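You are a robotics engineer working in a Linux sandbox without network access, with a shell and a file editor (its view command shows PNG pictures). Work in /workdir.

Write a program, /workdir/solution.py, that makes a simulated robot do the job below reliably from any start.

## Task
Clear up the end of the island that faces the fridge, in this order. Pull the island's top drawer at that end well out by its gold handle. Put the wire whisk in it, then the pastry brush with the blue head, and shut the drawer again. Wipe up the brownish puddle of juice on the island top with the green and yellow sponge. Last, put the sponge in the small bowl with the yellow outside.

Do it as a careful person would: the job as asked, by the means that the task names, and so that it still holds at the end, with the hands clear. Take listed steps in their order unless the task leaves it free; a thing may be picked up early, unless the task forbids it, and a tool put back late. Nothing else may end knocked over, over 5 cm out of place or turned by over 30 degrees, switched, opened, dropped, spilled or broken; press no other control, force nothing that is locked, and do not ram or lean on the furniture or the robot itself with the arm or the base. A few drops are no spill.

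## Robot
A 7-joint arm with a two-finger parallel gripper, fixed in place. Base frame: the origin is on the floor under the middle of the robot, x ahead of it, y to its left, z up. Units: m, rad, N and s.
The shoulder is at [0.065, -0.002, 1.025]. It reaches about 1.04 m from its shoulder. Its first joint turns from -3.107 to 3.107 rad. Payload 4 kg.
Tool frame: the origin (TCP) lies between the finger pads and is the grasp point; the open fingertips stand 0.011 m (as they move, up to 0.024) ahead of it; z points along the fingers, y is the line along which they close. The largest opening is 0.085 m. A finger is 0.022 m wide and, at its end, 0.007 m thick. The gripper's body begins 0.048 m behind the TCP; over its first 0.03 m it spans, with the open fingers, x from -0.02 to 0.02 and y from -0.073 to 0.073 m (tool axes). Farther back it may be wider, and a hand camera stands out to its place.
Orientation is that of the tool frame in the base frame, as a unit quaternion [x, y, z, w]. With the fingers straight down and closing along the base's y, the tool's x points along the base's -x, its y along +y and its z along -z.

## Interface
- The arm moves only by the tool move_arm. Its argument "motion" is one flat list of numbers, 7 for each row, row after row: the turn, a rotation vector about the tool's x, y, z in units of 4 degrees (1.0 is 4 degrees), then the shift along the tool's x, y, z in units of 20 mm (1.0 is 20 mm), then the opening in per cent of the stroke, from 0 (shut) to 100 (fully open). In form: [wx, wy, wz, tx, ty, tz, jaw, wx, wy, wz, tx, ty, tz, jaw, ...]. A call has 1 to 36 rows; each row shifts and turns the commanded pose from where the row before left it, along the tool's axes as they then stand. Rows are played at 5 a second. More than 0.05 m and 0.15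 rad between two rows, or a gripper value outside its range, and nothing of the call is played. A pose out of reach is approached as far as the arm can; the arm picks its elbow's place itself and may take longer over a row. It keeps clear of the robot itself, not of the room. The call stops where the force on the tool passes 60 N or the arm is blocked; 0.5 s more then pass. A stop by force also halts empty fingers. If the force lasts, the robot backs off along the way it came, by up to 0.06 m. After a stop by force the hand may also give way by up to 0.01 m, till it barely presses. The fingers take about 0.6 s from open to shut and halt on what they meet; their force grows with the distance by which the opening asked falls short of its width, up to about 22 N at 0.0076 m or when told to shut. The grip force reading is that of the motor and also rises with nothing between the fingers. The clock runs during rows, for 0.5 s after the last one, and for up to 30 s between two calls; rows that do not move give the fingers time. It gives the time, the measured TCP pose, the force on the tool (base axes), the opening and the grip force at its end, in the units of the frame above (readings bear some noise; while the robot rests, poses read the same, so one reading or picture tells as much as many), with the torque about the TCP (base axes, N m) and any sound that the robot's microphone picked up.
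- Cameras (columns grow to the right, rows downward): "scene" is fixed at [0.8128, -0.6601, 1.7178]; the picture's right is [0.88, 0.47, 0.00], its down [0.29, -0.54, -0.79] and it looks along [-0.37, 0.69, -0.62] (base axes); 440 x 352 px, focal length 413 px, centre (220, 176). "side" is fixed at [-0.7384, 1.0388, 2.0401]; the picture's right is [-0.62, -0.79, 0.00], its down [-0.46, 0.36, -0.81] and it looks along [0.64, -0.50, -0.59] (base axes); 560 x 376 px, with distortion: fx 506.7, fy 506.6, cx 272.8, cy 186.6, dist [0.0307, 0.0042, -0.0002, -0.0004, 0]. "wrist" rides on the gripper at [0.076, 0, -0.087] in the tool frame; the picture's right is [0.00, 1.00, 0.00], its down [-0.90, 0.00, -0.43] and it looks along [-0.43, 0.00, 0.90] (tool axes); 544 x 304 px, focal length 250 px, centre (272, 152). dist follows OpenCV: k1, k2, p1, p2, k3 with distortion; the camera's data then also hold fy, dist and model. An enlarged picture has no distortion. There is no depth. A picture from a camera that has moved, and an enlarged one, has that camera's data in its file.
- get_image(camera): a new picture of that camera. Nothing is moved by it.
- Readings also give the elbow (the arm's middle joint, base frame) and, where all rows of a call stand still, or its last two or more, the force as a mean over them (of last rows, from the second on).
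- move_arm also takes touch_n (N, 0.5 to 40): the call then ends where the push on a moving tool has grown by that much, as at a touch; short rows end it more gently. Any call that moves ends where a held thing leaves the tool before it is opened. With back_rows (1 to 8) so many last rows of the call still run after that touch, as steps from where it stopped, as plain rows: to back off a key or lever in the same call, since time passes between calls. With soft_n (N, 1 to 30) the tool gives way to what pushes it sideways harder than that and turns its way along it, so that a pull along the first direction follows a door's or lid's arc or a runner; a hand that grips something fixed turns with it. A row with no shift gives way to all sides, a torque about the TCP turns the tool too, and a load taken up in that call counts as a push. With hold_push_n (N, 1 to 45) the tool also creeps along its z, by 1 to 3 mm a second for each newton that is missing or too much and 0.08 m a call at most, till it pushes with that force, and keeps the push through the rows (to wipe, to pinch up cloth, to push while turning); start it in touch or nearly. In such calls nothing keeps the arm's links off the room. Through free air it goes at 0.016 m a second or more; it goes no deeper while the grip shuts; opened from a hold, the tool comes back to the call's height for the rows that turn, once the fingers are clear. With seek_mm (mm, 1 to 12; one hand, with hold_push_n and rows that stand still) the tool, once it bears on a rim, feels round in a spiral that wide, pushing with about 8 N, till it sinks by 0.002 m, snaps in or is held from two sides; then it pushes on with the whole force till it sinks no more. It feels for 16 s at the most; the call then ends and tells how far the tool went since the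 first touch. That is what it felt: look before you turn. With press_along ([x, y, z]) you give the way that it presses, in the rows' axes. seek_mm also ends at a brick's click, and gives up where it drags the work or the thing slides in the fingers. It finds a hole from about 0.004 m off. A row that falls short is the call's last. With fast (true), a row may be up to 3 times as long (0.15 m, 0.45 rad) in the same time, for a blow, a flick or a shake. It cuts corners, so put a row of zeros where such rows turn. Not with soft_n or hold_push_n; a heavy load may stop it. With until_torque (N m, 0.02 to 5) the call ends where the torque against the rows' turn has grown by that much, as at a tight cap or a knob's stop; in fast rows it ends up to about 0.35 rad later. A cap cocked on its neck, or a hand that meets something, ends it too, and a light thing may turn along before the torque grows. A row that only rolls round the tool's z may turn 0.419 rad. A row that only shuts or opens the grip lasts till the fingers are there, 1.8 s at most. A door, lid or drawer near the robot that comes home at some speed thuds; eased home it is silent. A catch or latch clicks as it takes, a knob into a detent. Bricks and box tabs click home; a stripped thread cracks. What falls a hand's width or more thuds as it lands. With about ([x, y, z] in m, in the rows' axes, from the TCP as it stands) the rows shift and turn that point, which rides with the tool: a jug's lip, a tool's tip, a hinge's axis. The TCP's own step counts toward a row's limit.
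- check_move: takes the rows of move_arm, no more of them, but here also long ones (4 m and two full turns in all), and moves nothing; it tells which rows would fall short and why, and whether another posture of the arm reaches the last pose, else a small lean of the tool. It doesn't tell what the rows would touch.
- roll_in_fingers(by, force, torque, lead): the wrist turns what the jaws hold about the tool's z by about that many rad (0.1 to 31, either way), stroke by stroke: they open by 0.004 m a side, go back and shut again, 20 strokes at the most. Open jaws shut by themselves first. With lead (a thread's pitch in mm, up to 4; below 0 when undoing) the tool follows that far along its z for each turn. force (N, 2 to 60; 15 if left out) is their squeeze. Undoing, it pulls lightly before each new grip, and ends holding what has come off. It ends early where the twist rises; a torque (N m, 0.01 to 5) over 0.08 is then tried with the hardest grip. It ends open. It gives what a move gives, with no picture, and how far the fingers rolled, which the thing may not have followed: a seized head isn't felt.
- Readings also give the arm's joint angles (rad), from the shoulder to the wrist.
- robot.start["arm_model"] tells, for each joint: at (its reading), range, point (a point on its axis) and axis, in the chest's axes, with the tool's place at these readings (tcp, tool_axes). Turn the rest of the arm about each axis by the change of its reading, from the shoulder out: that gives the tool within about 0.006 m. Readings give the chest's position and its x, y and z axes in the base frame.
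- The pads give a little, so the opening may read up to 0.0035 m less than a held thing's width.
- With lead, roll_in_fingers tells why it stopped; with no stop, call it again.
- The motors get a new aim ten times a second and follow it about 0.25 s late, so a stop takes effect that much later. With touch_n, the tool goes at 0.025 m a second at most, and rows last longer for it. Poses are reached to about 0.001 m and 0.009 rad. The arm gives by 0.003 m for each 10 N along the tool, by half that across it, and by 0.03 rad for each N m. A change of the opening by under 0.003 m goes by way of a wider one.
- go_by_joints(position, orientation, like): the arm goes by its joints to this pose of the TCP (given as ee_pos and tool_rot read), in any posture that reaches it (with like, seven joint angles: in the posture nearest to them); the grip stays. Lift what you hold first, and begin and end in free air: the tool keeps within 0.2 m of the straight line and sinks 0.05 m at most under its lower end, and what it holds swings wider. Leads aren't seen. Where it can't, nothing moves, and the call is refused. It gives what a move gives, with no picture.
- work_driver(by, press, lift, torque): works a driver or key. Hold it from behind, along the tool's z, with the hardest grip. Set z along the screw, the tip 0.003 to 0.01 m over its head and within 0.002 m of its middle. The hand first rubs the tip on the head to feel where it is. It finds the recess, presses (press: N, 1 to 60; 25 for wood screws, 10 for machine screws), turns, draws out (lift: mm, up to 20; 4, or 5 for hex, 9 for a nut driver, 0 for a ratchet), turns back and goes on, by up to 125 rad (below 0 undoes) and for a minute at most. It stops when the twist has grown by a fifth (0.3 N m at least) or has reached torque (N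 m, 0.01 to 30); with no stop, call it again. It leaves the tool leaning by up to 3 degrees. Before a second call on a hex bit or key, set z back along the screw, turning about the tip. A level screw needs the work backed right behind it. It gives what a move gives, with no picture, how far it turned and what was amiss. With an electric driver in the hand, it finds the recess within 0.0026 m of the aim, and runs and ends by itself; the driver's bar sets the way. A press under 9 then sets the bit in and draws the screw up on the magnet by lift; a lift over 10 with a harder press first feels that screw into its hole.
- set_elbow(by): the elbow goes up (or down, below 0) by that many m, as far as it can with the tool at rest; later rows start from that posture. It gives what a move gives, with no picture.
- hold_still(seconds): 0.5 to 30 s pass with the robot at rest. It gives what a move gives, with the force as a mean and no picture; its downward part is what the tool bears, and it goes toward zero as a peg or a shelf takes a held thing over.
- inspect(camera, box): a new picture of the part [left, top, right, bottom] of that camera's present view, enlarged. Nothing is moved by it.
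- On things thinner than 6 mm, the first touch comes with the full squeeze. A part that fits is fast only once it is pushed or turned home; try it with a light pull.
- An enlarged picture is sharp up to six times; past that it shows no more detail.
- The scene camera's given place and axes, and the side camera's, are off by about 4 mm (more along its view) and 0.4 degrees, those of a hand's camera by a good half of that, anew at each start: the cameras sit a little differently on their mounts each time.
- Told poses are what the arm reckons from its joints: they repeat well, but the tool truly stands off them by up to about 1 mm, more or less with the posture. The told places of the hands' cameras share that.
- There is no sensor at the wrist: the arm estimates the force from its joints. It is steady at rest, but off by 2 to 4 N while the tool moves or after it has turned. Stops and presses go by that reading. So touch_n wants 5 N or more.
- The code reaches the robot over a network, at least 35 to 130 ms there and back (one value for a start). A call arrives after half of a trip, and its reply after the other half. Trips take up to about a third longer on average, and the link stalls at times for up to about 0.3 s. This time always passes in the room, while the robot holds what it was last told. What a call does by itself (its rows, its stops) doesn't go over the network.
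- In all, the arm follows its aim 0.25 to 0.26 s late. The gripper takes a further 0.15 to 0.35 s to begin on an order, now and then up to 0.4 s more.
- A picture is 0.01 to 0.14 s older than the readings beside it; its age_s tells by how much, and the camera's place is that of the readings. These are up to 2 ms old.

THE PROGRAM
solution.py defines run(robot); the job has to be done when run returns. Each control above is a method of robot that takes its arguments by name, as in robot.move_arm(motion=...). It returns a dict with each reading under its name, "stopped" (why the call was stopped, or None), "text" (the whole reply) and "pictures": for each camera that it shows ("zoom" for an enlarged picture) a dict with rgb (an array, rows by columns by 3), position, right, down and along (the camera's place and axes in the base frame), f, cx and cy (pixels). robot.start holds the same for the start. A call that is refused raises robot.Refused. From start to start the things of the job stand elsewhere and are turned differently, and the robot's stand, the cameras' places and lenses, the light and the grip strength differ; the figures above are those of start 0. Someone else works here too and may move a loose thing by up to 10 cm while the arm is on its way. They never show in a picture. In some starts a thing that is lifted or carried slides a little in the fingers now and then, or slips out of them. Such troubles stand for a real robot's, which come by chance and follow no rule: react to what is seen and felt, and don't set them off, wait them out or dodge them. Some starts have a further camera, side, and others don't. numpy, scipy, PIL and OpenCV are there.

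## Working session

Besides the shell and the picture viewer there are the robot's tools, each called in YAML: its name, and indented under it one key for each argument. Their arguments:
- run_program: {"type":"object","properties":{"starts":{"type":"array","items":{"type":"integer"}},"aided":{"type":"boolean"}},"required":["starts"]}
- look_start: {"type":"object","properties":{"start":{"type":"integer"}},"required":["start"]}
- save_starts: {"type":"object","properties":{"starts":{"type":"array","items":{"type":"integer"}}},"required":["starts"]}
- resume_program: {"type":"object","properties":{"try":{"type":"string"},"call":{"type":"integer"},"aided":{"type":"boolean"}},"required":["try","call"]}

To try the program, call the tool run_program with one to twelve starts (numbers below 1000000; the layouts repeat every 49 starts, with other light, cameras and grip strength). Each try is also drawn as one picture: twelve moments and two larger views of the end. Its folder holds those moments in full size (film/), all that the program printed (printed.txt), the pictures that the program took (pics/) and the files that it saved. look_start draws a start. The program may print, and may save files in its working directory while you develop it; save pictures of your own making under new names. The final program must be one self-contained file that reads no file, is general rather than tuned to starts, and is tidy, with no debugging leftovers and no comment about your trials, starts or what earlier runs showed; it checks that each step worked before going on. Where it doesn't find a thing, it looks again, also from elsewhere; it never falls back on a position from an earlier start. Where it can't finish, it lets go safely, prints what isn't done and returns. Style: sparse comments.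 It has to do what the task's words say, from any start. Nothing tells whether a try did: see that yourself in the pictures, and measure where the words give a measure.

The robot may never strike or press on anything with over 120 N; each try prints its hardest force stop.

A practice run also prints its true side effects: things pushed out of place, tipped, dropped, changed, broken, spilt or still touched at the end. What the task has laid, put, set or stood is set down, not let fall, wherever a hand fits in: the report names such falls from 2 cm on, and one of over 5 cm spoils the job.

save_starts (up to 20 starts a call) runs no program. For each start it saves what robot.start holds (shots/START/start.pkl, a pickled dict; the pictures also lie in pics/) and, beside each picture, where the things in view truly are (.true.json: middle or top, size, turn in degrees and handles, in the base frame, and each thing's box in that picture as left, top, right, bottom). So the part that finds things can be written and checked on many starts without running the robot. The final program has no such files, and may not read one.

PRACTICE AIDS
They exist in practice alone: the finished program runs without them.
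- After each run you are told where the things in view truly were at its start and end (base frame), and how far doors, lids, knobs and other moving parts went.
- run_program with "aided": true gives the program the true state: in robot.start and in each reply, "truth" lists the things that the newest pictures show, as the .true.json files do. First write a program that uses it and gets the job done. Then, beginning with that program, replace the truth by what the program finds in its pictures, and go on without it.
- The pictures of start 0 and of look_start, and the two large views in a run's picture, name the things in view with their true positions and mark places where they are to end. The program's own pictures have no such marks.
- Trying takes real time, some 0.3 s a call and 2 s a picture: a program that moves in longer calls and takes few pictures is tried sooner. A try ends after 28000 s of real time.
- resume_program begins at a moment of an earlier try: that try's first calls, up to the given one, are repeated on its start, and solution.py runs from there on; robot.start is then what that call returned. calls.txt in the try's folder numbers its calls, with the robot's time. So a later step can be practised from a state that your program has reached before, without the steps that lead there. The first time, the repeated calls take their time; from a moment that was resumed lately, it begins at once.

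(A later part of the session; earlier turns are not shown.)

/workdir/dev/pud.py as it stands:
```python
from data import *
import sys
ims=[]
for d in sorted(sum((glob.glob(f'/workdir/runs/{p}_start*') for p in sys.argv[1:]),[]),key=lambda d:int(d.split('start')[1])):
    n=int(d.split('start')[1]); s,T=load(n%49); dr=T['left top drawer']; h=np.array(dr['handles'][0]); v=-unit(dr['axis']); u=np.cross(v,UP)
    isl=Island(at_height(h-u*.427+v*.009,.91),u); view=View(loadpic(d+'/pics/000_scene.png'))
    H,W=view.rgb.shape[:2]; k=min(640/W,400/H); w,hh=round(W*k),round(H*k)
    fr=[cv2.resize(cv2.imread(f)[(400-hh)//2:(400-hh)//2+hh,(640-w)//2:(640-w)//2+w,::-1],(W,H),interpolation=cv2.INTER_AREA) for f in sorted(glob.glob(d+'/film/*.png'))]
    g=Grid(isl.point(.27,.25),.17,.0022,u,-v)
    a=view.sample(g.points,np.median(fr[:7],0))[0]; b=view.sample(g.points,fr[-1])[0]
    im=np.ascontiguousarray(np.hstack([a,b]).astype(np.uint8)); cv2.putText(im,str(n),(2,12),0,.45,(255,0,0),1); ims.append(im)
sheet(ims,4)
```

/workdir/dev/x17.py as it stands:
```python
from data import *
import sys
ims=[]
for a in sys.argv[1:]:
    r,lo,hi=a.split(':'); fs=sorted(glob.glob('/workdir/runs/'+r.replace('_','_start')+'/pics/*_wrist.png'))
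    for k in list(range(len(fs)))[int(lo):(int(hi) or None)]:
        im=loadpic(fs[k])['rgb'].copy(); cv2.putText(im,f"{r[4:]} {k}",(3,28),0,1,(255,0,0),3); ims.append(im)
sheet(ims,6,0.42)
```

```bash
cd /workdir; sed -n 1,20p solution.py; sed -n 850,1500p solution.py
```

```text
"""Clear up the island's end: whisk and brush into the drawer, wipe the juice, sponge into the bowl."""
import contextlib
import copy
import itertools
from dataclasses import dataclass
from typing import Callable

import cv2
import numpy as np
from scipy import ndimage, optimize, spatial
from scipy.spatial.transform import Rotation

UP = np.array([0.0, 0.0, 1.0])
CORNERS = np.array(list(itertools.product((1, -1), repeat=3)))
STROKE = 0.085
CAMERA_AT = np.array([0.076, 0.0, -0.087])
CAMERA_TILT = 25.4


class Trouble(Exception):

# ---------------------------------------------------------------- the things' shapes

@dataclass(eq=False)
class Thing:
    """A thing to pick up, in its own axes about the place that its finder gives."""
    name: str
    find: Callable
    shade: Callable     # marks the gripped part in a picture
    span: tuple         # that part's ends,
    width: float        # its width
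    height: float       # and the height of its outline
    grips: tuple        # places to grip along it, the best first
    openings: tuple
    squeezed: float     # opening that holds it
    sole: float         # height of the fingertips over its underside
    pitch: float        # best lean of the tool along it
    balls: np.ndarray

    @property
    def middle(self):
        return (self.balls[:, 0].min() + self.balls[:, 0].max()) / 2

    def refind(self, view, surface, sight):
        """A closer fit of the gripped part, or None where it no longer lies as sighted."""
        flat = Map(view, surface, sight.place[2] - surface.top + self.height, 0.001, sight.place, 0.16)
        shade = np.where(flat.on_top, blur(self.shade(flat), 1.2), np.nan)
        xs, half = np.linspace(*self.span, 40), self.width / 2

        def fit(pose):
            inside = flat.strip(shade, pose, xs, np.linspace(0.001 - half, half - 0.001, 7))
            beside = flat.strip(shade, pose, xs, np.outer([-1, 1], [half + 0.002, half + 0.005]).ravel())
            contrast = inside.mean(0) - beside.mean(0)
            return np.nanmean(contrast) if np.isfinite(contrast).sum() > 10 else 0.0

        best, score = climb(fit, [*flat.grid.half, np.arctan2(sight.axis @ surface.v, sight.axis @ surface.u)])
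        along = np.array([np.cos(best[2]), np.sin(best[2]), 0])
        abreast = best - along * ((best[:2] - flat.grid.half) @ along[:2])
        found = flat.sighting(abreast, fit(abreast))
        found.place, found.axis = at_height(found.place, sight.place[2]), unit(at_height(found.axis, sight.axis[2]))
        close = np.linalg.norm(found.place - sight.place) < 0.01 and found.axis @ sight.axis > 0.99
        return found if close and found.score > max(0.33, 0.75 * score) else None

    def resting(self, sight, neighbours):
        """The sighting, raised and tipped where the thing lies across a neighbour."""
        own, props = Balls(self.balls, sight.place, lying(sight.axis)), np.zeros(len(self.balls))
        for other in neighbours:
            apart, touch = own.centres[:, None] - other.centres, own.radii[:, None] + other.radii
            aside = np.linalg.norm(apart[..., :2], axis=-1)
            rise = np.sqrt(np.maximum(touch ** 2 - aside ** 2, 0)) - apart[..., 2]
            props = np.maximum(props, (rise * (aside < other.radii + 0.002)).max(1))
        x = self.balls[:, 0] - self.grips[0]
        slope = min(np.linspace(-0.4, 0.4, 41), key=lambda k: (props - k * x).max())
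        return Sighting(sight.place + UP * (props - slope * self.balls[:, 0]).max(), unit(sight.axis + UP * slope))


WHISK = Thing("whisk", find_whisk, Colours.steeliness, (-0.052, 0.052), 0.019, 0.015, (0.025, -0.01), (0.046, 0.032),
              0.0, 0.0015, 10, np.r_[np.linspace([-0.06, 0, 0.0095, 0.0095], [0.06, 0, 0.018, 0.0095], 9),
                                     np.linspace([0.08, 0, 0.02, 0.012], [0.19, 0, 0.028, 0.028], 6)])
BRUSH = Thing("brush", find_brush, Colours.woodenness, (-0.09, 0.04), 0.019, 0.007, (0.0, 0.025, -0.03), (0.046, 0.032),
              0.0, -0.003, 0, np.r_[np.linspace([-0.095, 0, 0.009, 0.009], [0.04, 0, 0.009, 0.009], 10),
                                    np.linspace([0.055, 0.01, 0.009, 0.009], [0.095, 0.01, 0.009, 0.009], 4),
                                    np.linspace([0.055, -0.01, 0.009, 0.009], [0.095, -0.01, 0.009, 0.009], 4)])
SPONGE = Thing("sponge", find_sponge, Colours.sponginess, (-0.04, 0.04), 0.06, 0.032, (0.0,), (0.085, 0.072),
               0.032, 0.006, 28, np.array([(x, y, 0.016, 0.016) for x in np.linspace(-0.031, 0.031, 5)
                                           for y in (-0.015, 0.015)]))
BOWL_BALLS = np.array([(r * np.cos(a), r * np.sin(a), z, 0.005) for a in np.radians(np.arange(0, 360, 10))
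                       for r, z in ((0.072, 0.064), (0.066, 0.046), (0.054, 0.028))])


@dataclass
class Hold:
    """A way to hold a thing: the tool's pose in the thing's axes."""
    thing: Thing
    tcp: np.ndarray
    rot: np.ndarray
    pitch: float
    roll: float
    opening: float
    cost: float = 0.0

    def pose(self, place, axes):
        return place + axes @ self.tcp, axes @ self.rot

    def approach(self, sight, distance):
        """The pose so far short of the grip."""
        p, rot = self.pose(sight.place, lying(sight.axis))
        return p + turn(sight.axis, self.roll) @ UP * distance, rot

    def load(self):
        """The thing's balls in the tool frame."""
        return np.c_[(self.thing.balls[:, :3] - self.tcp) @ self.rot, self.thing.balls[:, 3]]

    def with_hand(self):
        return np.r_[self.load(), hand_balls(self.thing.squeezed or self.thing.width + 0.01)]


def holds(thing, sight, neighbours, by_end):
    """For each lean of the tool, the hold that best keeps clear of the neighbours."""
    for flip, pitch, roll in itertools.product((1, -1), (-28, -14, 0, 14, 28, 42), (0, 14, -14, 28, -28, 40, -40)):
        rot = turn([1, 0, 0], roll) @ frame(-UP, np.array([flip, 0, 0])) @ turn([0, 1, 0], pitch)
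        grips, best_pitch = ([thing.balls[0, 0] + 0.03], 10 + 30 * flip) if by_end else (thing.grips, thing.pitch)
        clear = []
        for (i, grip), (j, opening) in itertools.product(enumerate(grips), enumerate(thing.openings)):
            point = np.array([grip, 0, min(thing.height, 0.02)])
            depth = max(Balls(hand_balls(w), point, rot).reach(-UP) for w in (opening, thing.squeezed or thing.width))
            hold = Hold(thing, point + rot[:, 2] * (depth + thing.sole) / rot[2, 2], rot, pitch, roll, opening)
            room = Balls(hand_balls(opening), *hold.approach(sight, 0)).room(neighbours)
            hold.cost = (abs(pitch - best_pitch) / 50 + 0.3 * (pitch < 0) + abs(roll) * (2 - j) / 40
                         + 2 * (abs(roll) > 30) + 0.2 * (i + j) + 100 * max(0, 0.008 - room))
            clear += [hold] * bool(room > -0.008)
        if clear:
            yield min(clear, key=lambda hold: hold.cost)


class Drawer:
    """Its parts are measured from the middle of the handle, in the island's axes."""

    FACE, INSIDE, FLOOR = 0.027, 0.048, -0.053

    def __init__(self, island, handle):
        self.island, self.home, self.out = island, handle, 0.0
        self.contents = []

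    def handle(self, out=None):
        return self.home - self.island.v * (self.out if out is None else out)

    def box(self, low, high):
        return Box(low, high, self.handle(), self.island.axes)

    def bulk(self):
        return self.box([-0.395, self.FACE, -0.085], [0.395, self.out + self.INSIDE, 0.07])

    def walls(self):
        return [self.box([-0.395, self.FACE, -0.085], [0.395, self.INSIDE, 0.07]),
                self.box([-0.38, self.INSIDE, -0.06], [0.38, 0.06, 0.04]),
                self.box([-0.38, self.INSIDE, -0.06], [-0.348, 0.6, 0.04]),
                self.box([0.348, self.INSIDE, -0.06], [0.38, 0.6, 0.04]),
                self.island.box([0, 0, -0.03], [3, 1, 0])]

    def gap(self):
        """Width of the slot between the front and the top's edge."""
        return -self.island.local(self.handle())[1] - self.INSIDE

    def narrow(self):
        """Tells whether the hand fits the slot only edgewise."""
        return self.gap() < 0.135

    def floor(self):
        return Island(self.handle() + self.island.axes @ [-0.348, 0.06, self.FLOOR], self.island.u, (0.696, 0.45))

    def free_run(self):
        """How far it can come out before its front meets the robot's pedestal."""
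        edge = np.linspace([-0.395, self.FACE, -0.08], [0.395, self.FACE, -0.08], 400) @ self.island.axes.T
        return next((out for out in np.arange(0, 0.46, 0.002) if PLATE.distance(self.handle(out) + edge).min() < 0.001),
                    0.46)

    def inside(self, view):
        """The view, cut down to what shows through the slot."""
        front = [self.handle() + self.island.axes @ [u, self.INSIDE + 0.004, 0.07] for u in (-0.36, 0.36)]
        for z in (0, -0.03):
            edge = [self.island.point(self.island.local(p)[0], -0.004, z) for p in front]
            view.open = view.open & view.outline(np.array(front + edge))
        return view

    def note_contents(self, view):
        floor = self.floor()
        flat = Map(view, floor, 0.01, 0.003)
        odd = ((np.abs(flat.red) > 0.15) | (np.abs(flat.yellow) > 0.2)) & flat.seen
        for blob in blobs(morph(odd & floor.holds(flat.grid.points, 0.015), cv2.MORPH_OPEN, 5), 60):
            at = floor.local(flat.grid.points[blob])
            self.contents.append(floor.box(at.min(0) - [0, 0.05, 0.01], at.max(0) + [0, 0.05, 0.03]))

    def sink_in(self, hold, side):
        """Descents, with costs, that lay the utensil along the slot. A leaning hand lays it farther back."""
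        island, thing, floor, gap, balls = self.island, hold.thing, self.floor(), self.gap(), hold.with_hand()
        lanes = [gap / 2] if gap < 0.2 else [0.085, gap - 0.09]
        for lean, u, lane in itertools.product((0, 14), np.arange(0.045, 0.32, 0.035), lanes):
            axes = turn(island.u, lean) @ lying(side * island.u) @ turn([1, 0, 0], -hold.roll)
            p, rot = hold.pose(floor.point(u + np.ptp(thing.balls[:, 0]) / 2 - side * thing.middle, 0), axes)
            knuckles = island.local(p - 0.068 * rot[:, 2])
            gate = p + island.axes @ [0, -lane - knuckles[1], -0.038 - knuckles[2]]
            hand = Balls(balls, gate, rot)
            rise, sink = island.top + 0.03 + hand.reach(-UP), -floor.top - hand.reach(-UP)
            down = gate + sink * (0.4 * island.v * (gap < 0.2) - UP)
            room = min(hand.room(self.walls(), rise * UP), hand.room(self.walls(), down - gate))
            if room > 0.001:
                cost = lane + (0.4 * (lean > 0) if thing is BRUSH else 0.4 * (lean == 0 and gap < 0.2) + u)
                yield cost + 30 * max(0, 0.02 - room), [(gate + rise * UP, rot), (gate, rot), (down, rot)]

    def swing_in(self, hold, side):
        """Descents, with costs, in which the head dips into the slot and swings under the top."""
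        floor, walls, balls, middle = self.floor(), self.walls(), hold.with_hand(), self.gap() / 2 - 0.012

        def tool(swing, dip, roll=0):
            heading = turn(UP, side * swing) @ floor.u * side
            return lying(heading) @ turn([0, 1, 0], dip) @ turn([1, 0, 0], side * roll - hold.roll) @ hold.rot

        def descent(u, back, swing, dip, roll):
            rest = Balls(balls, np.zeros(3), tool(swing, dip - 2, roll)).reach(-UP)
            way = [(floor.point(u, middle, 0.225), tool(0, 0)), (floor.point(u, middle - 0.005, 0.15), tool(5, 20)),
                   (floor.point(u, (middle + back) / 2, 0.128), tool(swing, 20, roll)),
                   (floor.point(u, back, rest), tool(swing, dip, roll))]
            room = room_along(balls, way, walls)
            return 200 * max(0, 0.007 - room) + 30 * rest, room, way

        first = np.array([middle + 0.01, 75, 18, 0])
        fit = optimize.minimize(lambda x: descent(0.35, *x)[0], first, method="Nelder-Mead", options={
            "initial_simplex": first + np.eye(5, 4) * [0.015, -15, 6, 15], "maxfev": 60}).x
        for u in np.arange(0.1, 0.38, 0.045):
            cost, room, way = descent(u, *fit)
            if room > 0.002 and way[-1][0][2] < floor.top + 0.09:
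                yield cost, way


# ---------------------------------------------------------------- the job

class Job:
    def __init__(self, robot):
        self.robot, self.arm = robot, Arm(robot)
        self.mount = np.zeros(6)
        self.views = [View(picture) for name, picture in robot.start["pictures"].items() if name != "wrist"]
        self.island = self.drawer = self.bowl = self.puddle = self.hold = self.set_down_at = None
        self.sighted = {}

    # ------------------------------------------------------------ looking

    def surroundings(self):
        """What the arm keeps off on its ways: the island, the low things on it and the tall ones at its back."""
        if self.island is None:
            return [Box([-2, -2, 0], [2, 2, USUAL_TOP + 0.09])]
        box = self.island.box
        return [box([0, 0, -1], [3, 1, 0]), box([0.02, 0.03, 0], [3, 1, 0.055]), box([0, 0.66, 0], [3, 1, 0.24]),
                *([self.drawer.bulk()] if self.drawer else [])]

    def neighbours(self, thing):
        shapes = [Balls(other.balls, sight.place, lying(sight.axis))
                  for other, sight in self.sighted.items() if other is not thing]
        return shapes + ([] if self.bowl is None else [Balls(BOWL_BALLS, self.bowl, np.eye(3))])

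    def picture(self):
        view = View(self.robot.get_image(camera="wrist")["pictures"]["wrist"]).mounted(self.mount)
        if self.hold:
            view.hide(Balls(self.hold.load(), self.arm.p, self.arm.rot))
        return view.hide_fingers(self.arm.p, self.arm.rot, self.arm.width)

    def look_from(self, poses, costs):
        self.arm.opening = STROKE
        self.arm.begin([[pose] for pose in poses], costs, self.surroundings(), 400 // len(poses))
        return self.picture()

    def look(self, target, distance, heading=0, slant=0):
        """A picture of a place on the top, as nearly from this heading and slant as the arm allows."""
        out, poses, costs = unit(level(target - self.arm.chain.shoulder)), [], []
        for lean, yaw in itertools.product((-24, -12, 0, 12, 24, 36), range(-120, 121, 30)):
            poses.append(camera_pose(target, turn(np.cross(out, UP), lean) @ -UP, distance, turn(UP, yaw) @ out))
            costs.append(abs(lean - slant) / 30 + abs(yaw - heading) / 120)
        return self.look_from(poses, costs)

    @staticmethod
    def tour(look, stations):
        """Pictures from those stations that the arm can get to."""
        for station in stations:
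            with contextlib.suppress(Trouble):
                yield look(*station)

    def search(self, find, near=None, distance=0.36):
        """Look at the place where a thing was, then all over the island's end, till find gives something."""
        stations = [] if near is None else [(near, distance, 0, 0), (near, distance + 0.07, 70, 20)]
< truncated lines 290-396 >
                    return handle
            eyes.append(view.position)
            marks.append(mark)
        raise Trouble("the drawer's handle was not found")

    def slide_drawer(self, goals, stop):
        """Take the handle to the first of these travels that the arm can do, creeping up to a stop expected there."""
        arm, drawer, v = self.arm, self.drawer, self.island.v
        arm.opening, plans = 0.034, []
        for side, dip, yaw in itertools.product((1, -1), (12, 24, 34), (-40, -20, 0, 20, 40)):
            rot = frame(turn(self.island.u, -dip) @ v, side * self.island.u) @ turn([0, 1, 0], yaw)
            depth = max(Balls(hand_balls(w), np.zeros(3), rot).reach(v) for w in (arm.opening, 0.012))
            grip = drawer.handle() - v * max(0, depth + 0.004 - drawer.FACE)
            for goal in goals:
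                way = [(grip - rot[:, 2] * 0.08, rot), (grip, rot)]
                way += between(way[-1], (grip + v * (drawer.out - goal), rot), 3)
                plans.append((way + [(way[-1][0] - rot[:, 2] * 0.04, rot)], goal,
                              abs(dip - 20) / 30 + abs(yaw) / 60 + 15 * abs(goal - goals[0])))
        ways, goals, costs = zip(*plans)
        index = arm.begin(ways, costs, self.surroundings()[:3] if goals[0] < drawer.out else self.surroundings(), 6,
                          self.surroundings())
        (grip, rot), goal, start = ways[index][1], goals[index], drawer.out
        arm.move(grip - rot[:, 2] * 0.035, rot)
        if arm.move(grip, rot, step=0.005, touch_n=8):
            arm.grip(0)
        held = 0.006 < arm.width < 0.02
        if held:
            grip, way = arm.p, np.sign(goal - start)
            creep = abs(goal - stop) < 0.015
            legs = [(stop - way * 0.015, 0.005, 18), (stop + way * 0.012, 0.0015, 7)] if creep else [(goal, 0.005, 18)]
            for out, step, force in legs:
                if way * (out - start) > 0 and not arm.move(grip + v * (start - out), rot, step=step, touch_n=force):
                    break
            if arm.stopped and way > 0:
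                arm.move(arm.p + v * 0.0015, rot)
            drawer.out, held = start + (grip - arm.p) @ v, arm.width > 0.006
        arm.grip(0.034)
        arm.move(arm.p - rot[:, 2] * 0.05, rot)
        return held

    def work_drawer(self, goals, stop):
        for _ in range(3):
            if self.slide_drawer(goals, stop):
                if min(goals) - 0.02 < self.drawer.out < max(goals) + (0.02 if stop else 0.005):
                    return
            else:
                self.drawer.out = max(0, (self.drawer.home - self.find_handle(self.drawer.out)) @ self.island.v)
        raise Trouble(f"the drawer stays {self.drawer.out:.2f} m out")

    def look_into_drawer(self, u, back, slant=4):
        drawer, island = self.drawer, self.island
        target, poses, costs = drawer.floor().point(u, back * drawer.gap()), [], []
        for lean, yaw in itertools.product((slant - 12, slant, slant + 10), range(0, 360, 30)):
            poses.append(camera_pose(target, turn(island.u, lean) @ -UP, 0.45, turn(UP, yaw) @ island.v))
            costs.append(abs(lean - slant) / 20 + abs(np.sin(np.radians(yaw))))
        return drawer.inside(self.look_from(poses, costs))

    def open_drawer(self):
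        self.drawer = Drawer(self.island, self.find_handle())
        stop = self.drawer.free_run()
        self.work_drawer([min(stop, 0.4)] + [out for out in (0.35, 0.3, 0.25) if out < stop - 0.02], stop)
        if self.drawer.gap() < 0.085:
            raise Trouble(f"it meets the robot's pedestal after {self.drawer.out:.2f} m, too little for the hand")
        for view in self.tour(self.look_into_drawer, [(0.36, 0.5)]):
            self.drawer.note_contents(view)

    def shut_drawer(self):
        self.work_drawer([0.0], 0.0)

    # ------------------------------------------------------------ picking and carrying

    def take(self, thing, onward, by_end=False):
        """Pick the thing up in the hold that suits one of the ways that onward(sight, hold) offers; gives that way."""
        arm, last = self.arm, None
        for _ in range(5):
            sight = self.locate(thing)
            if sight is None:
                raise Missing(f"the {thing.name} was not found")
            seen_twice, last = last and np.linalg.norm(sight.place - last.place) < 0.004, sight
            sight = thing.resting(sight, self.neighbours(thing))
            options = list(holds(thing, sight, self.neighbours(thing), by_end))
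            starts = [[hold.approach(sight, 0.08), hold.approach(sight, 0)] for hold in options]
            ranked = arm.rank(starts, [hold.cost for hold in options], self.surroundings(), 6)
            offers = ([(options[k], starts[k] + way, options[k].cost + cost) for way, cost in onward(sight, options[k])]
                      for _, k, _ in ranked)
            plans = sum(itertools.islice(filter(None, offers), 12), [])
            arm.opening = thing.openings[0]
            hold, way, _ = plans[arm.begin([p[1] for p in plans], [p[2] for p in plans], self.surroundings(), 5)]
            closer = thing.refind(self.picture(), self.island, sight)
            if (closer or seen_twice) and self.grasp(hold, closer or sight, seen_twice):
                return way[2:]
        raise Trouble(f"the {thing.name} could not be gripped")

    def grasp(self, hold, sight, sure):
        """Lower the hand round the thing, and shut it if that still lies there."""
        arm, thing, (grip, rot) = self.arm, hold.thing, hold.approach(sight, 0)
        arm.opening = hold.opening
        if arm.move(*hold.approach(sight, 0.04)):
            arm.move(grip, rot, step=0.005, touch_n=8)
        if np.linalg.norm(arm.p - grip) < 0.005 and (thing.refind(self.picture(), self.island, sight) or sure):
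            arm.grip(thing.squeezed)
            if self.feels(thing):
                self.hold, self.set_down_at = hold, (arm.p, arm.rot)
                return True
            arm.grip(hold.opening)
        arm.move(*hold.approach(sight, 0.08))
        return False

    def feels(self, thing):
        if thing.squeezed:
            return self.arm.squeeze > 2
        return abs(self.arm.width - thing.width) < 0.007

    def note_release(self):
        """The held thing has left the hand: it is to be looked for under it."""
        hold, self.hold = self.hold, None
        axes = self.arm.rot @ hold.rot.T
        place = at_height(self.arm.p - axes @ hold.tcp, self.island.top)
        self.sighted[hold.thing] = Sighting(place, unit(level(axes[:, 0])))

    def check_hold(self):
        thing = self.hold.thing
        if not self.feels(thing):
            self.note_release()
            raise Trouble(f"the {thing.name} slipped out")

    def carry(self, way, step=0.03, **options):
        arrived = self.arm.follow(way, step, **options)
        self.check_hold()
        if not arrived:
            raise Trouble(f"the arm was stopped while carrying the {self.hold.thing.name}")

    def let_go(self):
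        """Set what is held back on the top, and lift the hand clear."""
        arm = self.arm
        if self.hold:
            p, rot = self.set_down_at
            arm.follow(self.skim((at_height(p, max(arm.p[2], p[2] + 0.03)), rot))[0][:-1], step=0.03)
            arm.move(at_height(arm.p, p[2] - 0.004), step=0.005, touch_n=6)
            arm.grip(self.hold.thing.width + 0.012)
            self.note_release()
        if self.island and arm.p[2] < self.island.top + 0.1:
            arm.move(at_height(arm.p, self.island.top + 0.11))

    def persist(self, action):
        """Try again after a slip or a stop."""
        for left in range(7, -1, -1):
            try:
                return action()
            except Trouble as trouble:
                if not left or isinstance(trouble, Missing):
                    raise
                print(f"Trying again: {trouble}.")
                self.let_go()

    # ------------------------------------------------------------ the utensils

    def ways_into_drawer(self, sight, hold):
        """The flat brush sits deepest in upright fingers, which lean along it only for a narrow slot."""
        island, drawer, lift = self.island, self.drawer, hold.approach(sight, 0.03)
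        if hold.thing is BRUSH and (hold.roll or (hold.pitch and not drawer.narrow())):
            return
        balls, others = hold.with_hand(), drawer.contents + self.neighbours(hold.thing)
        for side in (1, -1):
            descents = [(cost + 60 * max(0, 0.012 - room_along(balls, descent, others)), descent)
                        for cost, descent in (drawer.swing_in if drawer.narrow() else drawer.sink_in)(hold, side)]
            for cost, descent in sorted(descents, key=lambda option: option[0])[:8]:
                over, rot = descent[0]
                edge = over + island.v * (0.07 - island.local(over)[1])
                way, rise = self.clear_over(hold, [lift, *between(lift, (edge, rot), 3), descent[0]])
                yield way + descent[1:], cost + 5 * rise

    def clear_over(self, hold, way):
        """The way, raised just so far that the held thing passes over the others, and by how much."""
        load, neighbours = hold.load(), self.neighbours(hold.thing)
        for rise in (0, 0.016, 0.035, 0.075 if hold.thing is SPONGE else 0.055):
            raised = [(p + UP * rise, rot) for p, rot in way]
            if room_along(load, raised, neighbours) > 0.011:
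                break
        return raised, rise

    def seen_in_drawer(self, thing):
        """Of a thing that reaches under the top, only the handle shows, near where it left the hand."""
        floor, last = self.drawer.floor(), self.sighted.get(thing)
        guesses = [Sighting(at_height(last.place, floor.top) + aside * floor.u, last.axis)
                   for aside in (0, 0.015, -0.015, 0.03, -0.03) if last and self.drawer.narrow()]
        stations = (0.25, 0.5), (0.18, 0.75), (0.3, 1.0, 26), (0.45, 0.5), (0.3, 0.25)
        for view in self.tour(self.look_into_drawer, stations):
            handles = filter(None, (thing.refind(view, floor, guess) for guess in guesses))
            sight = thing.find(view, floor) or next(handles, None)
            if sight:
                self.drawer.contents.append(Balls(thing.balls, sight.place, lying(sight.axis)))
                self.sighted.pop(thing, None)
                return True
        return False

    def rearrange(self, thing):
        """Lay the thing down again, turned and nearer to the corner, so that it can be taken another way."""
        def ways(sight, hold):
            toward = unit(self.island.point(0.15, 0.15) - sight.place)
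            for shift, yaw in itertools.product((0.03, 0.12), (-30, 30)):
                goal = Sighting(at_height(sight.place + shift * toward, self.island.top),
                                turn(UP, yaw) @ unit(level(sight.axis)))
                way = [hold.approach(sight, 0.03), hold.approach(goal, 0.03), hold.approach(goal, 0)]
                room = Balls(hold.with_hand(), *way[-1]).room(self.neighbours(thing))
                stretch = np.linalg.norm(goal.place - self.arm.chain.shoulder) - 0.6
                yield way, shift + 100 * max(0, 0.03 - room) + 10 * max(0, stretch)

        lift, _, self.set_down_at = self.take(thing, ways)
        self.carry([lift], step=0.015)
        self.let_go()

    def lay_in_drawer(self, thing):
        arm, last = self.arm, self.sighted.get(thing)
        if last and self.island.local(last.place)[1] < 0.04 * self.drawer.narrow() and self.seen_in_drawer(thing):
            return
        try:
            way = self.take(thing, self.ways_into_drawer, by_end=self.drawer.narrow())
        except NoWay:
            self.rearrange(thing)
            raise
        across, descent, (down, rot) = way[:5], way[5:], way[-1]
        self.carry([(way[0][0], arm.rot)], step=0.015)
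        self.carry(across[1:])
        arm.follow(descent + [(down - 0.02 * UP, rot)], step=0.005, swing=0.06, touch_n=7)
        if self.feels(thing) and arm.p[2] < down[2] + 0.018:
            arm.grip(thing.width + 0.011)
            self.note_release()
        arm.follow([pose for pose in descent[-2::-1] if pose[0][2] > arm.p[2]] + across[-1:], step=0.02)
        if self.hold:
            self.check_hold()
            self.drawer.contents.append(Balls(self.hold.load(), down, rot))
            self.carry(across[-2::-1])
            raise Trouble(f"the {thing.name} does not go into the drawer")
        if not self.seen_in_drawer(thing):
            raise Trouble(f"the {thing.name} is not seen in the drawer")

    def stow(self, thing):
        try:
            self.persist(lambda: self.lay_in_drawer(thing))
        except Missing:
            if not self.seen_in_drawer(thing):
                raise

    # ------------------------------------------------------------ the sponge

    def facing(self, hold, place, yaw):
        """Axes of the sponge at which the hand leans back toward the robot, but for yaw."""
        out = turn(UP, yaw) @ level(place - self.arm.chain.shoulder)
        return lying(out) @ lying(level(hold.rot[:, 2] + 0.1 * hold.rot[:, 0])).T

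    def ways_into_bowl(self, hold, start):
        """The sponge is tipped where the hand must lean more to reach the bowl."""
        rim, clear = [Balls(BOWL_BALLS, self.bowl, np.eye(3))], self.bowl[2] + BOWL_HEIGHT + 0.04
        across = np.cross(self.bowl - self.arm.chain.shoulder, UP)
        for yaw, tip, short in itertools.product((0, -35, 35), (0, 12, 24, 36), (0.002, 0.014)):
            axes = turn(across, tip) @ self.facing(hold, self.bowl, yaw)
            x, y, z = axes @ (CORNERS * SPONGE_SIZE / 2).T
            middle = BOWL_RADIUS - (np.sqrt((BOWL_RADIUS - 0.003) ** 2 - x ** 2 - y ** 2) + z).min()
            p, rot = hold.pose(self.bowl + UP * (middle + short) - axes[:, 2] * SPONGE_SIZE[2] / 2, axes)
            room = min(Balls(hand_balls(width), p, rot).room(rim, 0.06 * UP) for width in (SPONGE.squeezed, 0.07))
            over = p + UP * (clear + Balls(hold.with_hand(), p, rot).reach(-UP))
            high = (at_height(start[0], clear + hold.tcp[2]), start[1])
            if room > 0:
                yield ([high, *between(high, (over, rot), 3), (p, rot)],
                       abs(yaw) / 200 + tip / 40 + 30 * short + 60 * max(0, 0.008 - room))

    def ways_with_sponge(self, sight, hold):
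        """The sponge hangs askew from fingers that lean sideways, so these are the last choice."""
        lift, centre = hold.approach(sight, 0.03), sight.place if self.puddle is None else self.puddle.mean(0)
        way = [lift, *between(lift, hold.pose(centre, self.facing(hold, centre, 0)), 3)]
        ends = [([], 0)] if self.bowl is None else self.ways_into_bowl(hold, way[-1])
        return [(way + end, cost + abs(hold.roll) / 14) for end, cost in ends]

    def take_sponge(self):
```

run_program:
  starts: [1253,1254,1255,1256,1257,1258,1259,1260,1261,1262,1263,1264]

```text
start 1253: the program ran to its end; ended at 317 s after 138 calls; force stops 0; side effects: none; picture: runs/070_start1253/film.png
truly, at the start (base frame, m): left top drawer middle [0.722, -0.08, 0.766], slid to 0.0 (shut 0.0, open 0.46); whisk middle [0.683, 0.3, 0.937], turned -58.0 degrees; pastry brush middle [0.434, -0.013, 0.916], turned -26.0 degrees; sponge middle [0.466, 0.139, 0.926]; cereal bowl middle [0.872, 0.058, 0.944], turned -42.0 degrees
truly, at the end (base frame, m): left top drawer middle [0.722, -0.08, 0.766], slid to 0.0 (shut 0.0, open 0.46); whisk middle [0.535, -0.005, 0.767], turned 136.0 degrees; pastry brush middle [0.635, -0.123, 0.748], turned -45.0 degrees; sponge middle [0.875, 0.058, 0.951]; cereal bowl middle [0.872, 0.058, 0.944], turned -42.0 degrees; lemon middle [1.039, 0.121, 0.938], turned -45.0 degrees; kitchen scale middle [1.018, -0.07, 0.919], turned -45.0 degrees; kitchen scale tare button middle [0.996, -0.17, 0.929], slid to -0.0 (shut 0.0, open 0.002); water jug middle [1.075, 0.269, 1.015], turned -105.0 degrees
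truly, parts that move: left top drawer slides from 0 (shut) to 460 (open) mm: 0 at the start, 0 to 197.2 on the way, 0 at the end; kitchen scale tare button slides from 0 (shut) to 2 (open) mm: -0 at the start, -0 to -0 on the way, -0 at the end; left pantry door turns from 0 (shut) to 95 (open) degrees: 0 at the start, 0 to 0 on the way, 0 at the end; right pantry door turns from 0 (shut) to 105 (open) degrees: 0 at the start, 0 to 0 on the way, 0 at the end; dial turns from 0 (shut) to 355 (open) degrees: 0 at the start, 0 to 0 on the way, 0 at the end
All done.

start 1254: the program ran to its end; ended at 308 s after 134 calls; force stops 0; side effects: none; picture: runs/070_start1254/film.png
truly, at the start (base frame, m): left top drawer middle [0.722, 0.132, 0.766], slid to 0.0 (shut 0.0, open 0.46); whisk middle [0.551, 0.504, 0.937], turned 48.0 degrees; pastry brush middle [0.51, 0.307, 0.916], turned 53.0 degrees; sponge middle [0.626, 0.155, 0.926]; cereal bowl middle [0.765, 0.487, 0.944], turned -138.0 degrees
truly, at the end (base frame, m): left top drawer middle [0.722, 0.132, 0.766], slid to 0.0 (shut 0.0, open 0.46); whisk middle [0.539, 0.216, 0.769], turned 135.0 degrees; pastry brush middle [0.635, 0.09, 0.748], turned -45.0 degrees; sponge middle [0.768, 0.489, 0.951]; cereal bowl middle [0.765, 0.487, 0.944], turned -138.0 degrees; apple middle [0.868, 0.675, 0.955], turned -45.0 degrees; serving bowl middle [0.898, 0.658, 0.96], turned -45.0 degrees; orange middle [0.936, 0.65, 0.956], turned -6.0 degrees; water jug middle [1.075, 0.481, 1.015], turned -105.0 degrees; lemon middle [1.039, 0.333, 0.938], turned -45.0 degrees
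truly, parts that move: left top drawer slides from 0 (shut) to 460 (open) mm: 0 at the start, 0 to 197 on the way, 0 at the end; kitchen scale tare button slides from 0 (shut) to 2 (open) mm: -0 at the start, -0 to -0 on the way, -0 at the end; left pantry door turns from 0 (shut) to 95 (open) degrees: 0 at the start, 0 to 0 on the way, 0 at the end; right pantry door turns from 0 (shut) to 105 (open) degrees: 0 at the start, 0 to 0 on the way, 0 at the end
All done.

start 1255: the program ran to its end; ended at 311 s after 130 calls; force stops 0; side effects: none; picture: runs/070_start1255/film.png
truly, at the start (base frame, m): left top drawer middle [0.793, -0.151, 0.766], slid to 0.0 (shut 0.0, open 0.46); whisk middle [0.696, 0.209, 0.937], turned 135.0 degrees; pastry brush middle [0.486, -0.07, 0.916], turned -92.0 degrees; sponge middle [0.626, -0.155, 0.926]; cereal bowl middle [0.927, 0.086, 0.944], turned 151.0 degrees
truly, at the end (base frame, m): left top drawer middle [0.793, -0.151, 0.766], slid to 0.0 (shut 0.0, open 0.46); whisk middle [0.77, 0.037, 0.769], turned 134.0 degrees; pastry brush middle [0.653, -0.154, 0.748], turned -45.0 degrees; sponge middle [0.929, 0.089, 0.951]; cereal bowl middle [0.927, 0.086, 0.944], turned 151.0 degrees; lemon middle [1.11, 0.05, 0.938], turned -45.0 degrees; apple middle [0.939, 0.392, 0.955], turned -45.0 degrees; serving bowl middle [0.969, 0.375, 0.96], turned -45.0 degrees; orange middle [1.007, 0.367, 0.956], turned -6.0 degrees; water jug middle [1.145, 0.198, 1.015], turned -105.0 degrees; kitchen scale middle [1.089, -0.141, 0.919], turned -45.0 degrees
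truly, parts that move: left top drawer slides from 0 (shut) to 460 (open) mm: 0 at the start, 0 to 402.5 on the way, 0 at the end; left pantry door turns from 0 (shut) to 95 (open) degrees: 0 at the start, 0 to 0 on the way, 0 at the end; right pantry door turns from 0 (shut) to 105 (open) degrees: 0 at the start, 0 to 0 on the way, 0 at the end; kitchen scale tare button slides from 0 (shut) to 2 (open) mm: -0 at the start, -0 to -0 on the way, -0 at the end; dial turns from 0 (shut) to 355 (open) degrees: 0 at the start, 0 to 0 on the way, 0 at the end
All done.

start 1256: the program ran to its end; ended at 337 s after 156 calls; force stops 0; side effects: none; picture: runs/070_start1256/film.png
truly, at the start (base frame, m): left top drawer middle [0.722, -0.009, 0.766], slid to 0.0 (shut 0.0, open 0.46); whisk middle [0.549, 0.298, 0.937], turned -152.0 degrees; pastry brush middle [0.438, 0.127, 0.916], turned -45.0 degrees; sponge middle [0.415, 0.056, 0.926]; cereal bowl middle [0.795, 0.291, 0.944], turned -140.0 degrees
truly, at the end (base frame, m): left top drawer middle [0.722, -0.009, 0.766], slid to 0.0 (shut 0.0, open 0.46); whisk middle [0.631, 0.005, 0.769], turned 136.0 degrees; pastry brush middle [0.635, -0.051, 0.748], turned -45.0 degrees; sponge middle [0.795, 0.292, 0.95]; cereal bowl middle [0.795, 0.291, 0.944], turned -140.0 degrees; apple middle [0.868, 0.534, 0.955], turned -45.0 degrees; serving bowl middle [0.898, 0.517, 0.96], turned -45.0 degrees; orange middle [0.936, 0.509, 0.956], turned -6.0 degrees; lemon middle [1.039, 0.191, 0.938], turned -45.0 degrees; water jug middle [1.075, 0.34, 1.015], turned -105.0 degrees
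truly, parts that move: left top drawer slides from 0 (shut) to 460 (open) mm: 0 at the start, 0 to 197.1 on the way, 0 at the end; kitchen scale tare button slides from 0 (shut) to 2 (open) mm: -0 at the start, -0 to -0 on the way, -0 at the end; right pantry door turns from 0 (shut) to 105 (open) degrees: 0 at the start, 0 to 0 on the way, 0 at the end; left pantry door turns from 0 (shut) to 95 (open) degrees: 0 at the start, 0 to 0 on the way, 0 at the end
Trying again: the brush slipped out.
All done.

start 1257: the program ran to its end; ended at 186 s after 89 calls; force stops 0; side effects: none; picture: runs/070_start1257/film.png
truly, at the start (base frame, m): left top drawer middle [0.652, 0.132, 0.766], slid to 0.0 (shut 0.0, open 0.46); whisk middle [0.544, 0.525, 0.937], turned 45.0 degrees; pastry brush middle [0.393, 0.177, 0.916], turned -179.0 degrees; sponge middle [0.528, 0.368, 0.926]; cereal bowl middle [0.658, 0.46, 0.944], turned 39.0 degrees
truly, at the end (base frame, m): left top drawer middle [0.652, 0.132, 0.766], slid to 0.0 (shut 0.0, open 0.46); whisk middle [0.544, 0.525, 0.937], turned 45.0 degrees; pastry brush middle [0.363, 0.258, 0.916], turned -175.0 degrees; sponge middle [0.658, 0.46, 0.951]; cereal bowl middle [0.658, 0.46, 0.944], turned 39.0 degrees; apple middle [0.797, 0.675, 0.955], turned -45.0 degrees; serving bowl middle [0.827, 0.658, 0.96], turned -45.0 degrees; orange middle [0.866, 0.65, 0.956], turned -6.0 degrees; lemon middle [0.969, 0.332, 0.938], turned -45.0 degrees
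truly, parts that move: left top drawer slides from 0 (shut) to 460 (open) mm: 0 at the start, 0 to 97.1 on the way, 0 at the end; kitchen scale tare button slides from 0 (shut) to 2 (open) mm: -0 at the start, -0 to -0 on the way, -0 at the end; right pantry door turns from 0 (shut) to 105 (open) degrees: 0 at the start, 0 to 0 on the way, 0 at the end; left pantry door turns from 0 (shut) to 95 (open) degrees: 0 at the start, 0 to 0 on the way, 0 at the end; dial turns from 0 (shut) to 355 (open) degrees: 0 at the start, 0 to 0 on the way, 0 at the end
Not done: pulling the drawer well out and putting the whisk and the brush in (it meets the robot's pedestal after 0.10 m, too little for the hand)

start 1258: the program ran to its end; ended at 287 s after 121 calls; force stops 0; side effects: none; picture: runs/070_start1258/film.png
truly, at the start (base frame, m): left top drawer middle [0.793, 0.062, 0.766], slid to 0.0 (shut 0.0, open 0.46); whisk middle [0.7, 0.46, 0.937], turned 45.0 degrees; pastry brush middle [0.646, 0.106, 0.916], turned 159.0 degrees; sponge middle [0.45, 0.219, 0.926]; cereal bowl middle [0.869, 0.307, 0.944], turned 73.0 degrees
truly, at the end (base frame, m): left top drawer middle [0.793, 0.062, 0.766], slid to 0.0 (shut 0.0, open 0.46); whisk middle [0.67, 0.2, 0.769], turned 134.0 degrees; pastry brush middle [0.679, 0.04, 0.748], turned -45.0 degrees; sponge middle [0.872, 0.309, 0.951]; cereal bowl middle [0.869, 0.307, 0.944], turned 73.0 degrees; lemon middle [1.11, 0.262, 0.938], turned -45.0 degrees; apple middle [0.939, 0.604, 0.955], turned -45.0 degrees; serving bowl middle [0.969, 0.587, 0.96], turned -45.0 degrees; water jug middle [1.145, 0.411, 1.015], turned -105.0 degrees; orange middle [1.007, 0.579, 0.956],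 turned -6.0 degrees; kitchen scale middle [1.089, 0.071, 0.919], turned -45.0 degrees
truly, parts that move: left top drawer slides from 0 (shut) to 460 (open) mm: 0 at the start, 0 to 297 on the way, 0 at the end; kitchen scale tare button slides from 0 (shut) to 2 (open) mm: -0 at the start, -0 to -0 on the way, -0 at the end; right pantry door turns from 0 (shut) to 105 (open) degrees: 0 at the start, 0 to 0 on the way, 0 at the end; left pantry door turns from 0 (shut) to 95 (open) degrees: 0 at the start, 0 to 0 on the way, 0 at the end
All done.

start 1259: the program ran to its end; ended at 311 s after 139 calls; force stops 0; side effects: none; picture: runs/070_start1259/film.png
truly, at the start (base frame, m): left top drawer middle [0.318, 0.604, 0.766], slid to 0.0 (shut 0.0, open 0.46); whisk middle [0.029, 0.831, 0.937], turned 0.0 degrees; pastry brush middle [0.044, 0.432, 0.916], turned 170.0 degrees; sponge middle [0.065, 0.563, 0.926]; cereal bowl middle [0.277, 0.83, 0.944], turned 166.0 degrees
truly, at the end (base frame, m): left top drawer middle [0.318, 0.604, 0.766], slid to 0.0 (shut 0.0, open 0.46); whisk middle [0.253, 0.505, 0.767], turned -3.0 degrees; pastry brush middle [0.103, 0.497, 0.764], turned 179.0 degrees; sponge middle [0.277, 0.834, 0.951]; cereal bowl middle [0.277, 0.83, 0.944], turned 166.0 degrees; lemon middle [0.4, 0.97, 0.938], turned 0.0 degrees; kitchen scale middle [0.52, 0.82, 0.919], turned 0.0 degrees; kitchen scale tare button middle [0.575, 0.734, 0.929], slid to -0.0 (shut 0.0, open 0.002); water jug middle [0.32, 1.1, 1.015], turned -60.0 degrees; serving bowl middle [0.07, 1.1, 0.96], turned 0.0 degrees
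truly, parts that move: left top drawer slides from 0 (shut) to 460 (open) mm: 0 at the start, 0 to 182.5 on the way, 0 at the end; kitchen scale tare button slides from 0 (shut) to 2 (open) mm: -0 at the start, -0 to -0 on the way, -0 at the end; right pantry door turns from 0 (shut) to 105 (open) degrees: 0 at the start, 0 to 0 on the way, 0 at the end; left pantry door turns from 0 (shut) to 95 (open) degrees: 0 at the start, 0 to 0 on the way, 0 at the end; dial turns from 0 (shut) to 355 (open) degrees: 0 at the start, 0 to 0 on the way, 0 at the end
All done.

start 1260: the program ran to its end; ended at 301 s after 131 calls; force stops 0; side effects: none; picture: runs/070_start1260/film.png
truly, at the start (base frame, m): left top drawer middle [0.652, 0.273, 0.766], slid to 0.0 (shut 0.0, open 0.46); whisk middle [0.559, 0.672, 0.937], turned 45.0 degrees; pastry brush middle [0.474, 0.3, 0.916], turned -47.0 degrees; sponge middle [0.346, 0.443, 0.926]; cereal bowl middle [0.669, 0.57, 0.944], turned 84.0 degrees
truly, at the end (base frame, m): left top drawer middle [0.652, 0.273, 0.766], slid to 0.0 (shut 0.0, open 0.46); whisk middle [0.547, 0.284, 0.769], turned 140.0 degrees; pastry brush middle [0.585, 0.199, 0.748], turned -46.0 degrees; sponge middle [0.67, 0.572, 0.951]; cereal bowl middle [0.669, 0.57, 0.944], turned 84.0 degrees; apple middle [0.797, 0.816, 0.955], turned -45.0 degrees; serving bowl middle [0.827, 0.799, 0.96], turned -45.0 degrees; lemon middle [0.969, 0.474, 0.938], turned -45.0 degrees; orange middle [0.866, 0.791, 0.956], turned -6.0 degrees
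truly, parts that move: left top drawer slides from 0 (shut) to 460 (open) mm: 0 at the start, 0 to 181.8 on the way, 0 at the end; kitchen scale tare button slides from 0 (shut) to 2 (open) mm: -0 at the start, -0 to -0 on the way, -0 at the end; right pantry door turns from 0 (shut) to 105 (open) degrees: 0 at the start, 0 to 0 on the way, 0 at the end; left pantry door turns from 0 (shut) to 95 (open) degrees: 0 at the start, 0 to 0 on the way, 0 at the end
All done.

start 1261: the program ran to its end; ended at 282 s after 120 calls; force stops 0; side effects: none; picture: runs/070_start1261/film.png
truly, at the start (base frame, m): left top drawer middle [0.722, 0.061, 0.766], slid to 0.0 (shut 0.0, open 0.46); whisk middle [0.629, 0.46, 0.937], turned 45.0 degrees; pastry brush middle [0.39, 0.189, 0.916], turned 160.0 degrees; sponge middle [0.68, 0.347, 0.926]; cereal bowl middle [0.849, 0.238, 0.944], turned -142.0 degrees
truly, at the end (base frame, m): left top drawer middle [0.722, 0.061, 0.766], slid to -0.0 (shut 0.0, open 0.46); whisk middle [0.543, 0.144, 0.769], turned 134.0 degrees; pastry brush middle [0.641, 0.016, 0.748], turned -45.0 degrees; sponge middle [0.848, 0.238, 0.95]; cereal bowl middle [0.849, 0.238, 0.944], turned -142.0 degrees; lemon middle [1.039, 0.262, 0.938], turned -45.0 degrees; kitchen scale middle [1.018, 0.071, 0.919], turned -45.0 degrees; kitchen scale tare button middle [0.996, -0.029, 0.929], slid to -0.0 (shut 0.0, open 0.002); water jug middle [1.075, 0.41, 1.015], turned -105.0 degrees; serving bowl middle [0.898, 0.587, 0.96], turned -45.0 degrees
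truly, parts that move: left top drawer slides from 0 (shut) to 460 (open) mm: 0 at the start, 0 to 197.1 on the way, -0 at the end; kitchen scale tare button slides from 0 (shut) to 2 (open) mm: -0 at the start, -0 to -0 on the way, -0 at the end; right pantry door turns from 0 (shut) to 105 (open) degrees: 0 at the start, 0 to 0 on the way, 0 at the end; left pantry door turns from 0 (shut) to 95 (open) degrees: 0 at the start, 0 to 0 on the way, 0 at the end; dial turns from 0 (shut) to 355 (open) degrees: 0 at the start, 0 to 0 on the way, 0 at the end
All done.

start 1262: the program ran to its end; ended at 192 s after 85 calls; force stops 0; side effects: none; picture: runs/070_start1262/film.png
truly, at the start (base frame, m): left top drawer middle [0.652, 0.132, 0.766], slid to 0.0 (shut 0.0, open 0.46); whisk middle [0.558, 0.531, 0.937], turned 45.0 degrees; pastry brush middle [0.452, 0.164, 0.916], turned 38.0 degrees; sponge middle [0.397, 0.349, 0.926]; cereal bowl middle [0.644, 0.434, 0.944], turned 43.0 degrees
truly, at the end (base frame, m): left top drawer middle [0.652, 0.132, 0.766], slid to 0.0 (shut 0.0, open 0.46); whisk middle [0.558, 0.531, 0.937], turned 45.0 degrees; pastry brush middle [0.452, 0.164, 0.916], turned 38.0 degrees; sponge middle [0.643, 0.434, 0.95]; cereal bowl middle [0.644, 0.434, 0.944], turned 43.0 degrees; apple middle [0.797, 0.675, 0.955], turned -45.0 degrees; serving bowl middle [0.827, 0.658, 0.96], turned -45.0 degrees; orange middle [0.865, 0.65, 0.956], turned -6.0 degrees; lemon middle [0.969, 0.333, 0.938], turned -45.0 degrees; water jug middle [1.004, 0.481, 1.015], turned -105.0 degrees
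truly, parts that move: left top drawer slides from 0 (shut) to 460 (open) mm: 0 at the start, 0 to 96.9 on the way, 0 at the end; kitchen scale tare button slides from 0 (shut) to 2 (open) mm: -0 at the start, -0 to -0 on the way, -0 at the end; right pantry door turns from 0 (shut) to 105 (open) degrees: 0 at the start, 0 to 0 on the way, 0 at the end; left pantry door turns from 0 (shut) to 95 (open) degrees: 0 at the start, 0 to 0 on the way, 0 at the end
Not done: pulling the drawer well out and putting the whisk and the brush in (it meets the robot's pedestal after 0.10 m, too little for the hand)

start 1263: the program ran to its end; ended at 298 s after 124 calls; force stops 0; side effects: none; picture: runs/070_start1263/film.png
truly, at the start (base frame, m): left top drawer middle [0.793, 0.062, 0.766], slid to 0.0 (shut 0.0, open 0.46); whisk middle [0.7, 0.46, 0.937], turned 45.0 degrees; pastry brush middle [0.435, 0.26, 0.916], turned 42.0 degrees; sponge middle [0.495, 0.146, 0.926]; cereal bowl middle [0.866, 0.297, 0.944], turned 30.0 degrees
truly, at the end (base frame, m): left top drawer middle [0.793, 0.062, 0.766], slid to 0.0 (shut 0.0, open 0.46); whisk middle [0.665, 0.2, 0.769], turned 134.0 degrees; pastry brush middle [0.673, 0.04, 0.748], turned 135.0 degrees; sponge middle [0.869, 0.298, 0.951]; cereal bowl middle [0.866, 0.297, 0.944], turned 30.0 degrees; lemon middle [1.11, 0.262, 0.938], turned -45.0 degrees; serving bowl middle [0.969, 0.587, 0.96], turned -45.0 degrees; apple middle [0.939, 0.604, 0.955], turned -45.0 degrees; water jug middle [1.145, 0.411, 1.015], turned -105.0 degrees; kitchen scale middle [1.089, 0.071, 0.919], turned -45.0 degrees; orange middle [1.007, 0.579, 0.956], turned -6.0 degrees
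truly, parts that move: left top drawer slides from 0 (shut) to 460 (open) mm: 0 at the start, 0 to 297 on the way, 0 at the end; kitchen scale tare button slides from 0 (shut) to 2 (open) mm: -0 at the start, -0 to -0 on the way, -0 at the end; right pantry door turns from 0 (shut) to 105 (open) degrees: 0 at the start, 0 to 0 on the way, 0 at the end; left pantry door turns from 0 (shut) to 95 (open) degrees: 0 at the start, 0 to 0 on the way, 0 at the end
All done.

start 1264: the program ran to its end; ended at 181 s after 87 calls; force stops 0; side effects: none; picture: runs/070_start1264/film.png
truly, at the start (base frame, m): left top drawer middle [0.418, 0.504, 0.766], slid to 0.0 (shut 0.0, open 0.46); whisk middle [0.07, 0.72, 0.937], turned 90.0 degrees; pastry brush middle [0.18, 0.361, 0.916], turned 20.0 degrees; sponge middle [0.077, 0.505, 0.926]; cereal bowl middle [0.319, 0.735, 0.944], turned 58.0 degrees
truly, at the end (base frame, m): left top drawer middle [0.418, 0.504, 0.766], slid to 0.0 (shut 0.0, open 0.46); whisk middle [0.07, 0.72, 0.937], turned 90.0 degrees; pastry brush middle [0.18, 0.361, 0.916], turned 20.0 degrees; sponge middle [0.32, 0.737, 0.95]; cereal bowl middle [0.319, 0.735, 0.944], turned 58.0 degrees; lemon middle [0.5, 0.87, 0.938], turned 0.0 degrees; kitchen scale middle [0.62, 0.72, 0.919], turned 0.0 degrees; water jug middle [0.42, 1.0, 1.015], turned -60.0 degrees; serving bowl middle [0.17, 1.0, 0.96], turned 0.0 degrees; apple middle [0.137, 0.991, 0.955], turned 0.0 degrees; orange middle [0.203, 1.021, 0.956], turned 39.0 degrees; kitchen scale tare button middle [0.675, 0.634, 0.929], slid to -0.0 (shut 0.0, open 0.002)
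truly, parts that move: left top drawer slides from 0 (shut) to 460 (open) mm: 0 at the start, 0 to 82.5 on the way, 0 at the end; kitchen scale tare button slides from 0 (shut) to 2 (open) mm: -0 at the start, -0 to -0 on the way, -0 at the end; right pantry door turns from 0 (shut) to 105 (open) degrees: 0 at the start, 0 to 0 on the way, 0 at the end; left pantry door turns from 0 (shut) to 95 (open) degrees: 0 at the start, 0 to 0 on the way, 0 at the end; dial turns from 0 (shut) to 355 (open) degrees: 0 at the start, 0 to 0 on the way, 0 at the end
Not done: pulling the drawer well out and putting the whisk and the brush in (it meets the robot's pedestal after 0.08 m, too little for the hand)
```

```bash
cd /workdir/dev; python3 x17.py 070_1256:13:25 070_1259:15:21; cp v.png v1.png; python3 pud.py 068 069 070; cp v.png v2.png
```

```text
(no output)
```

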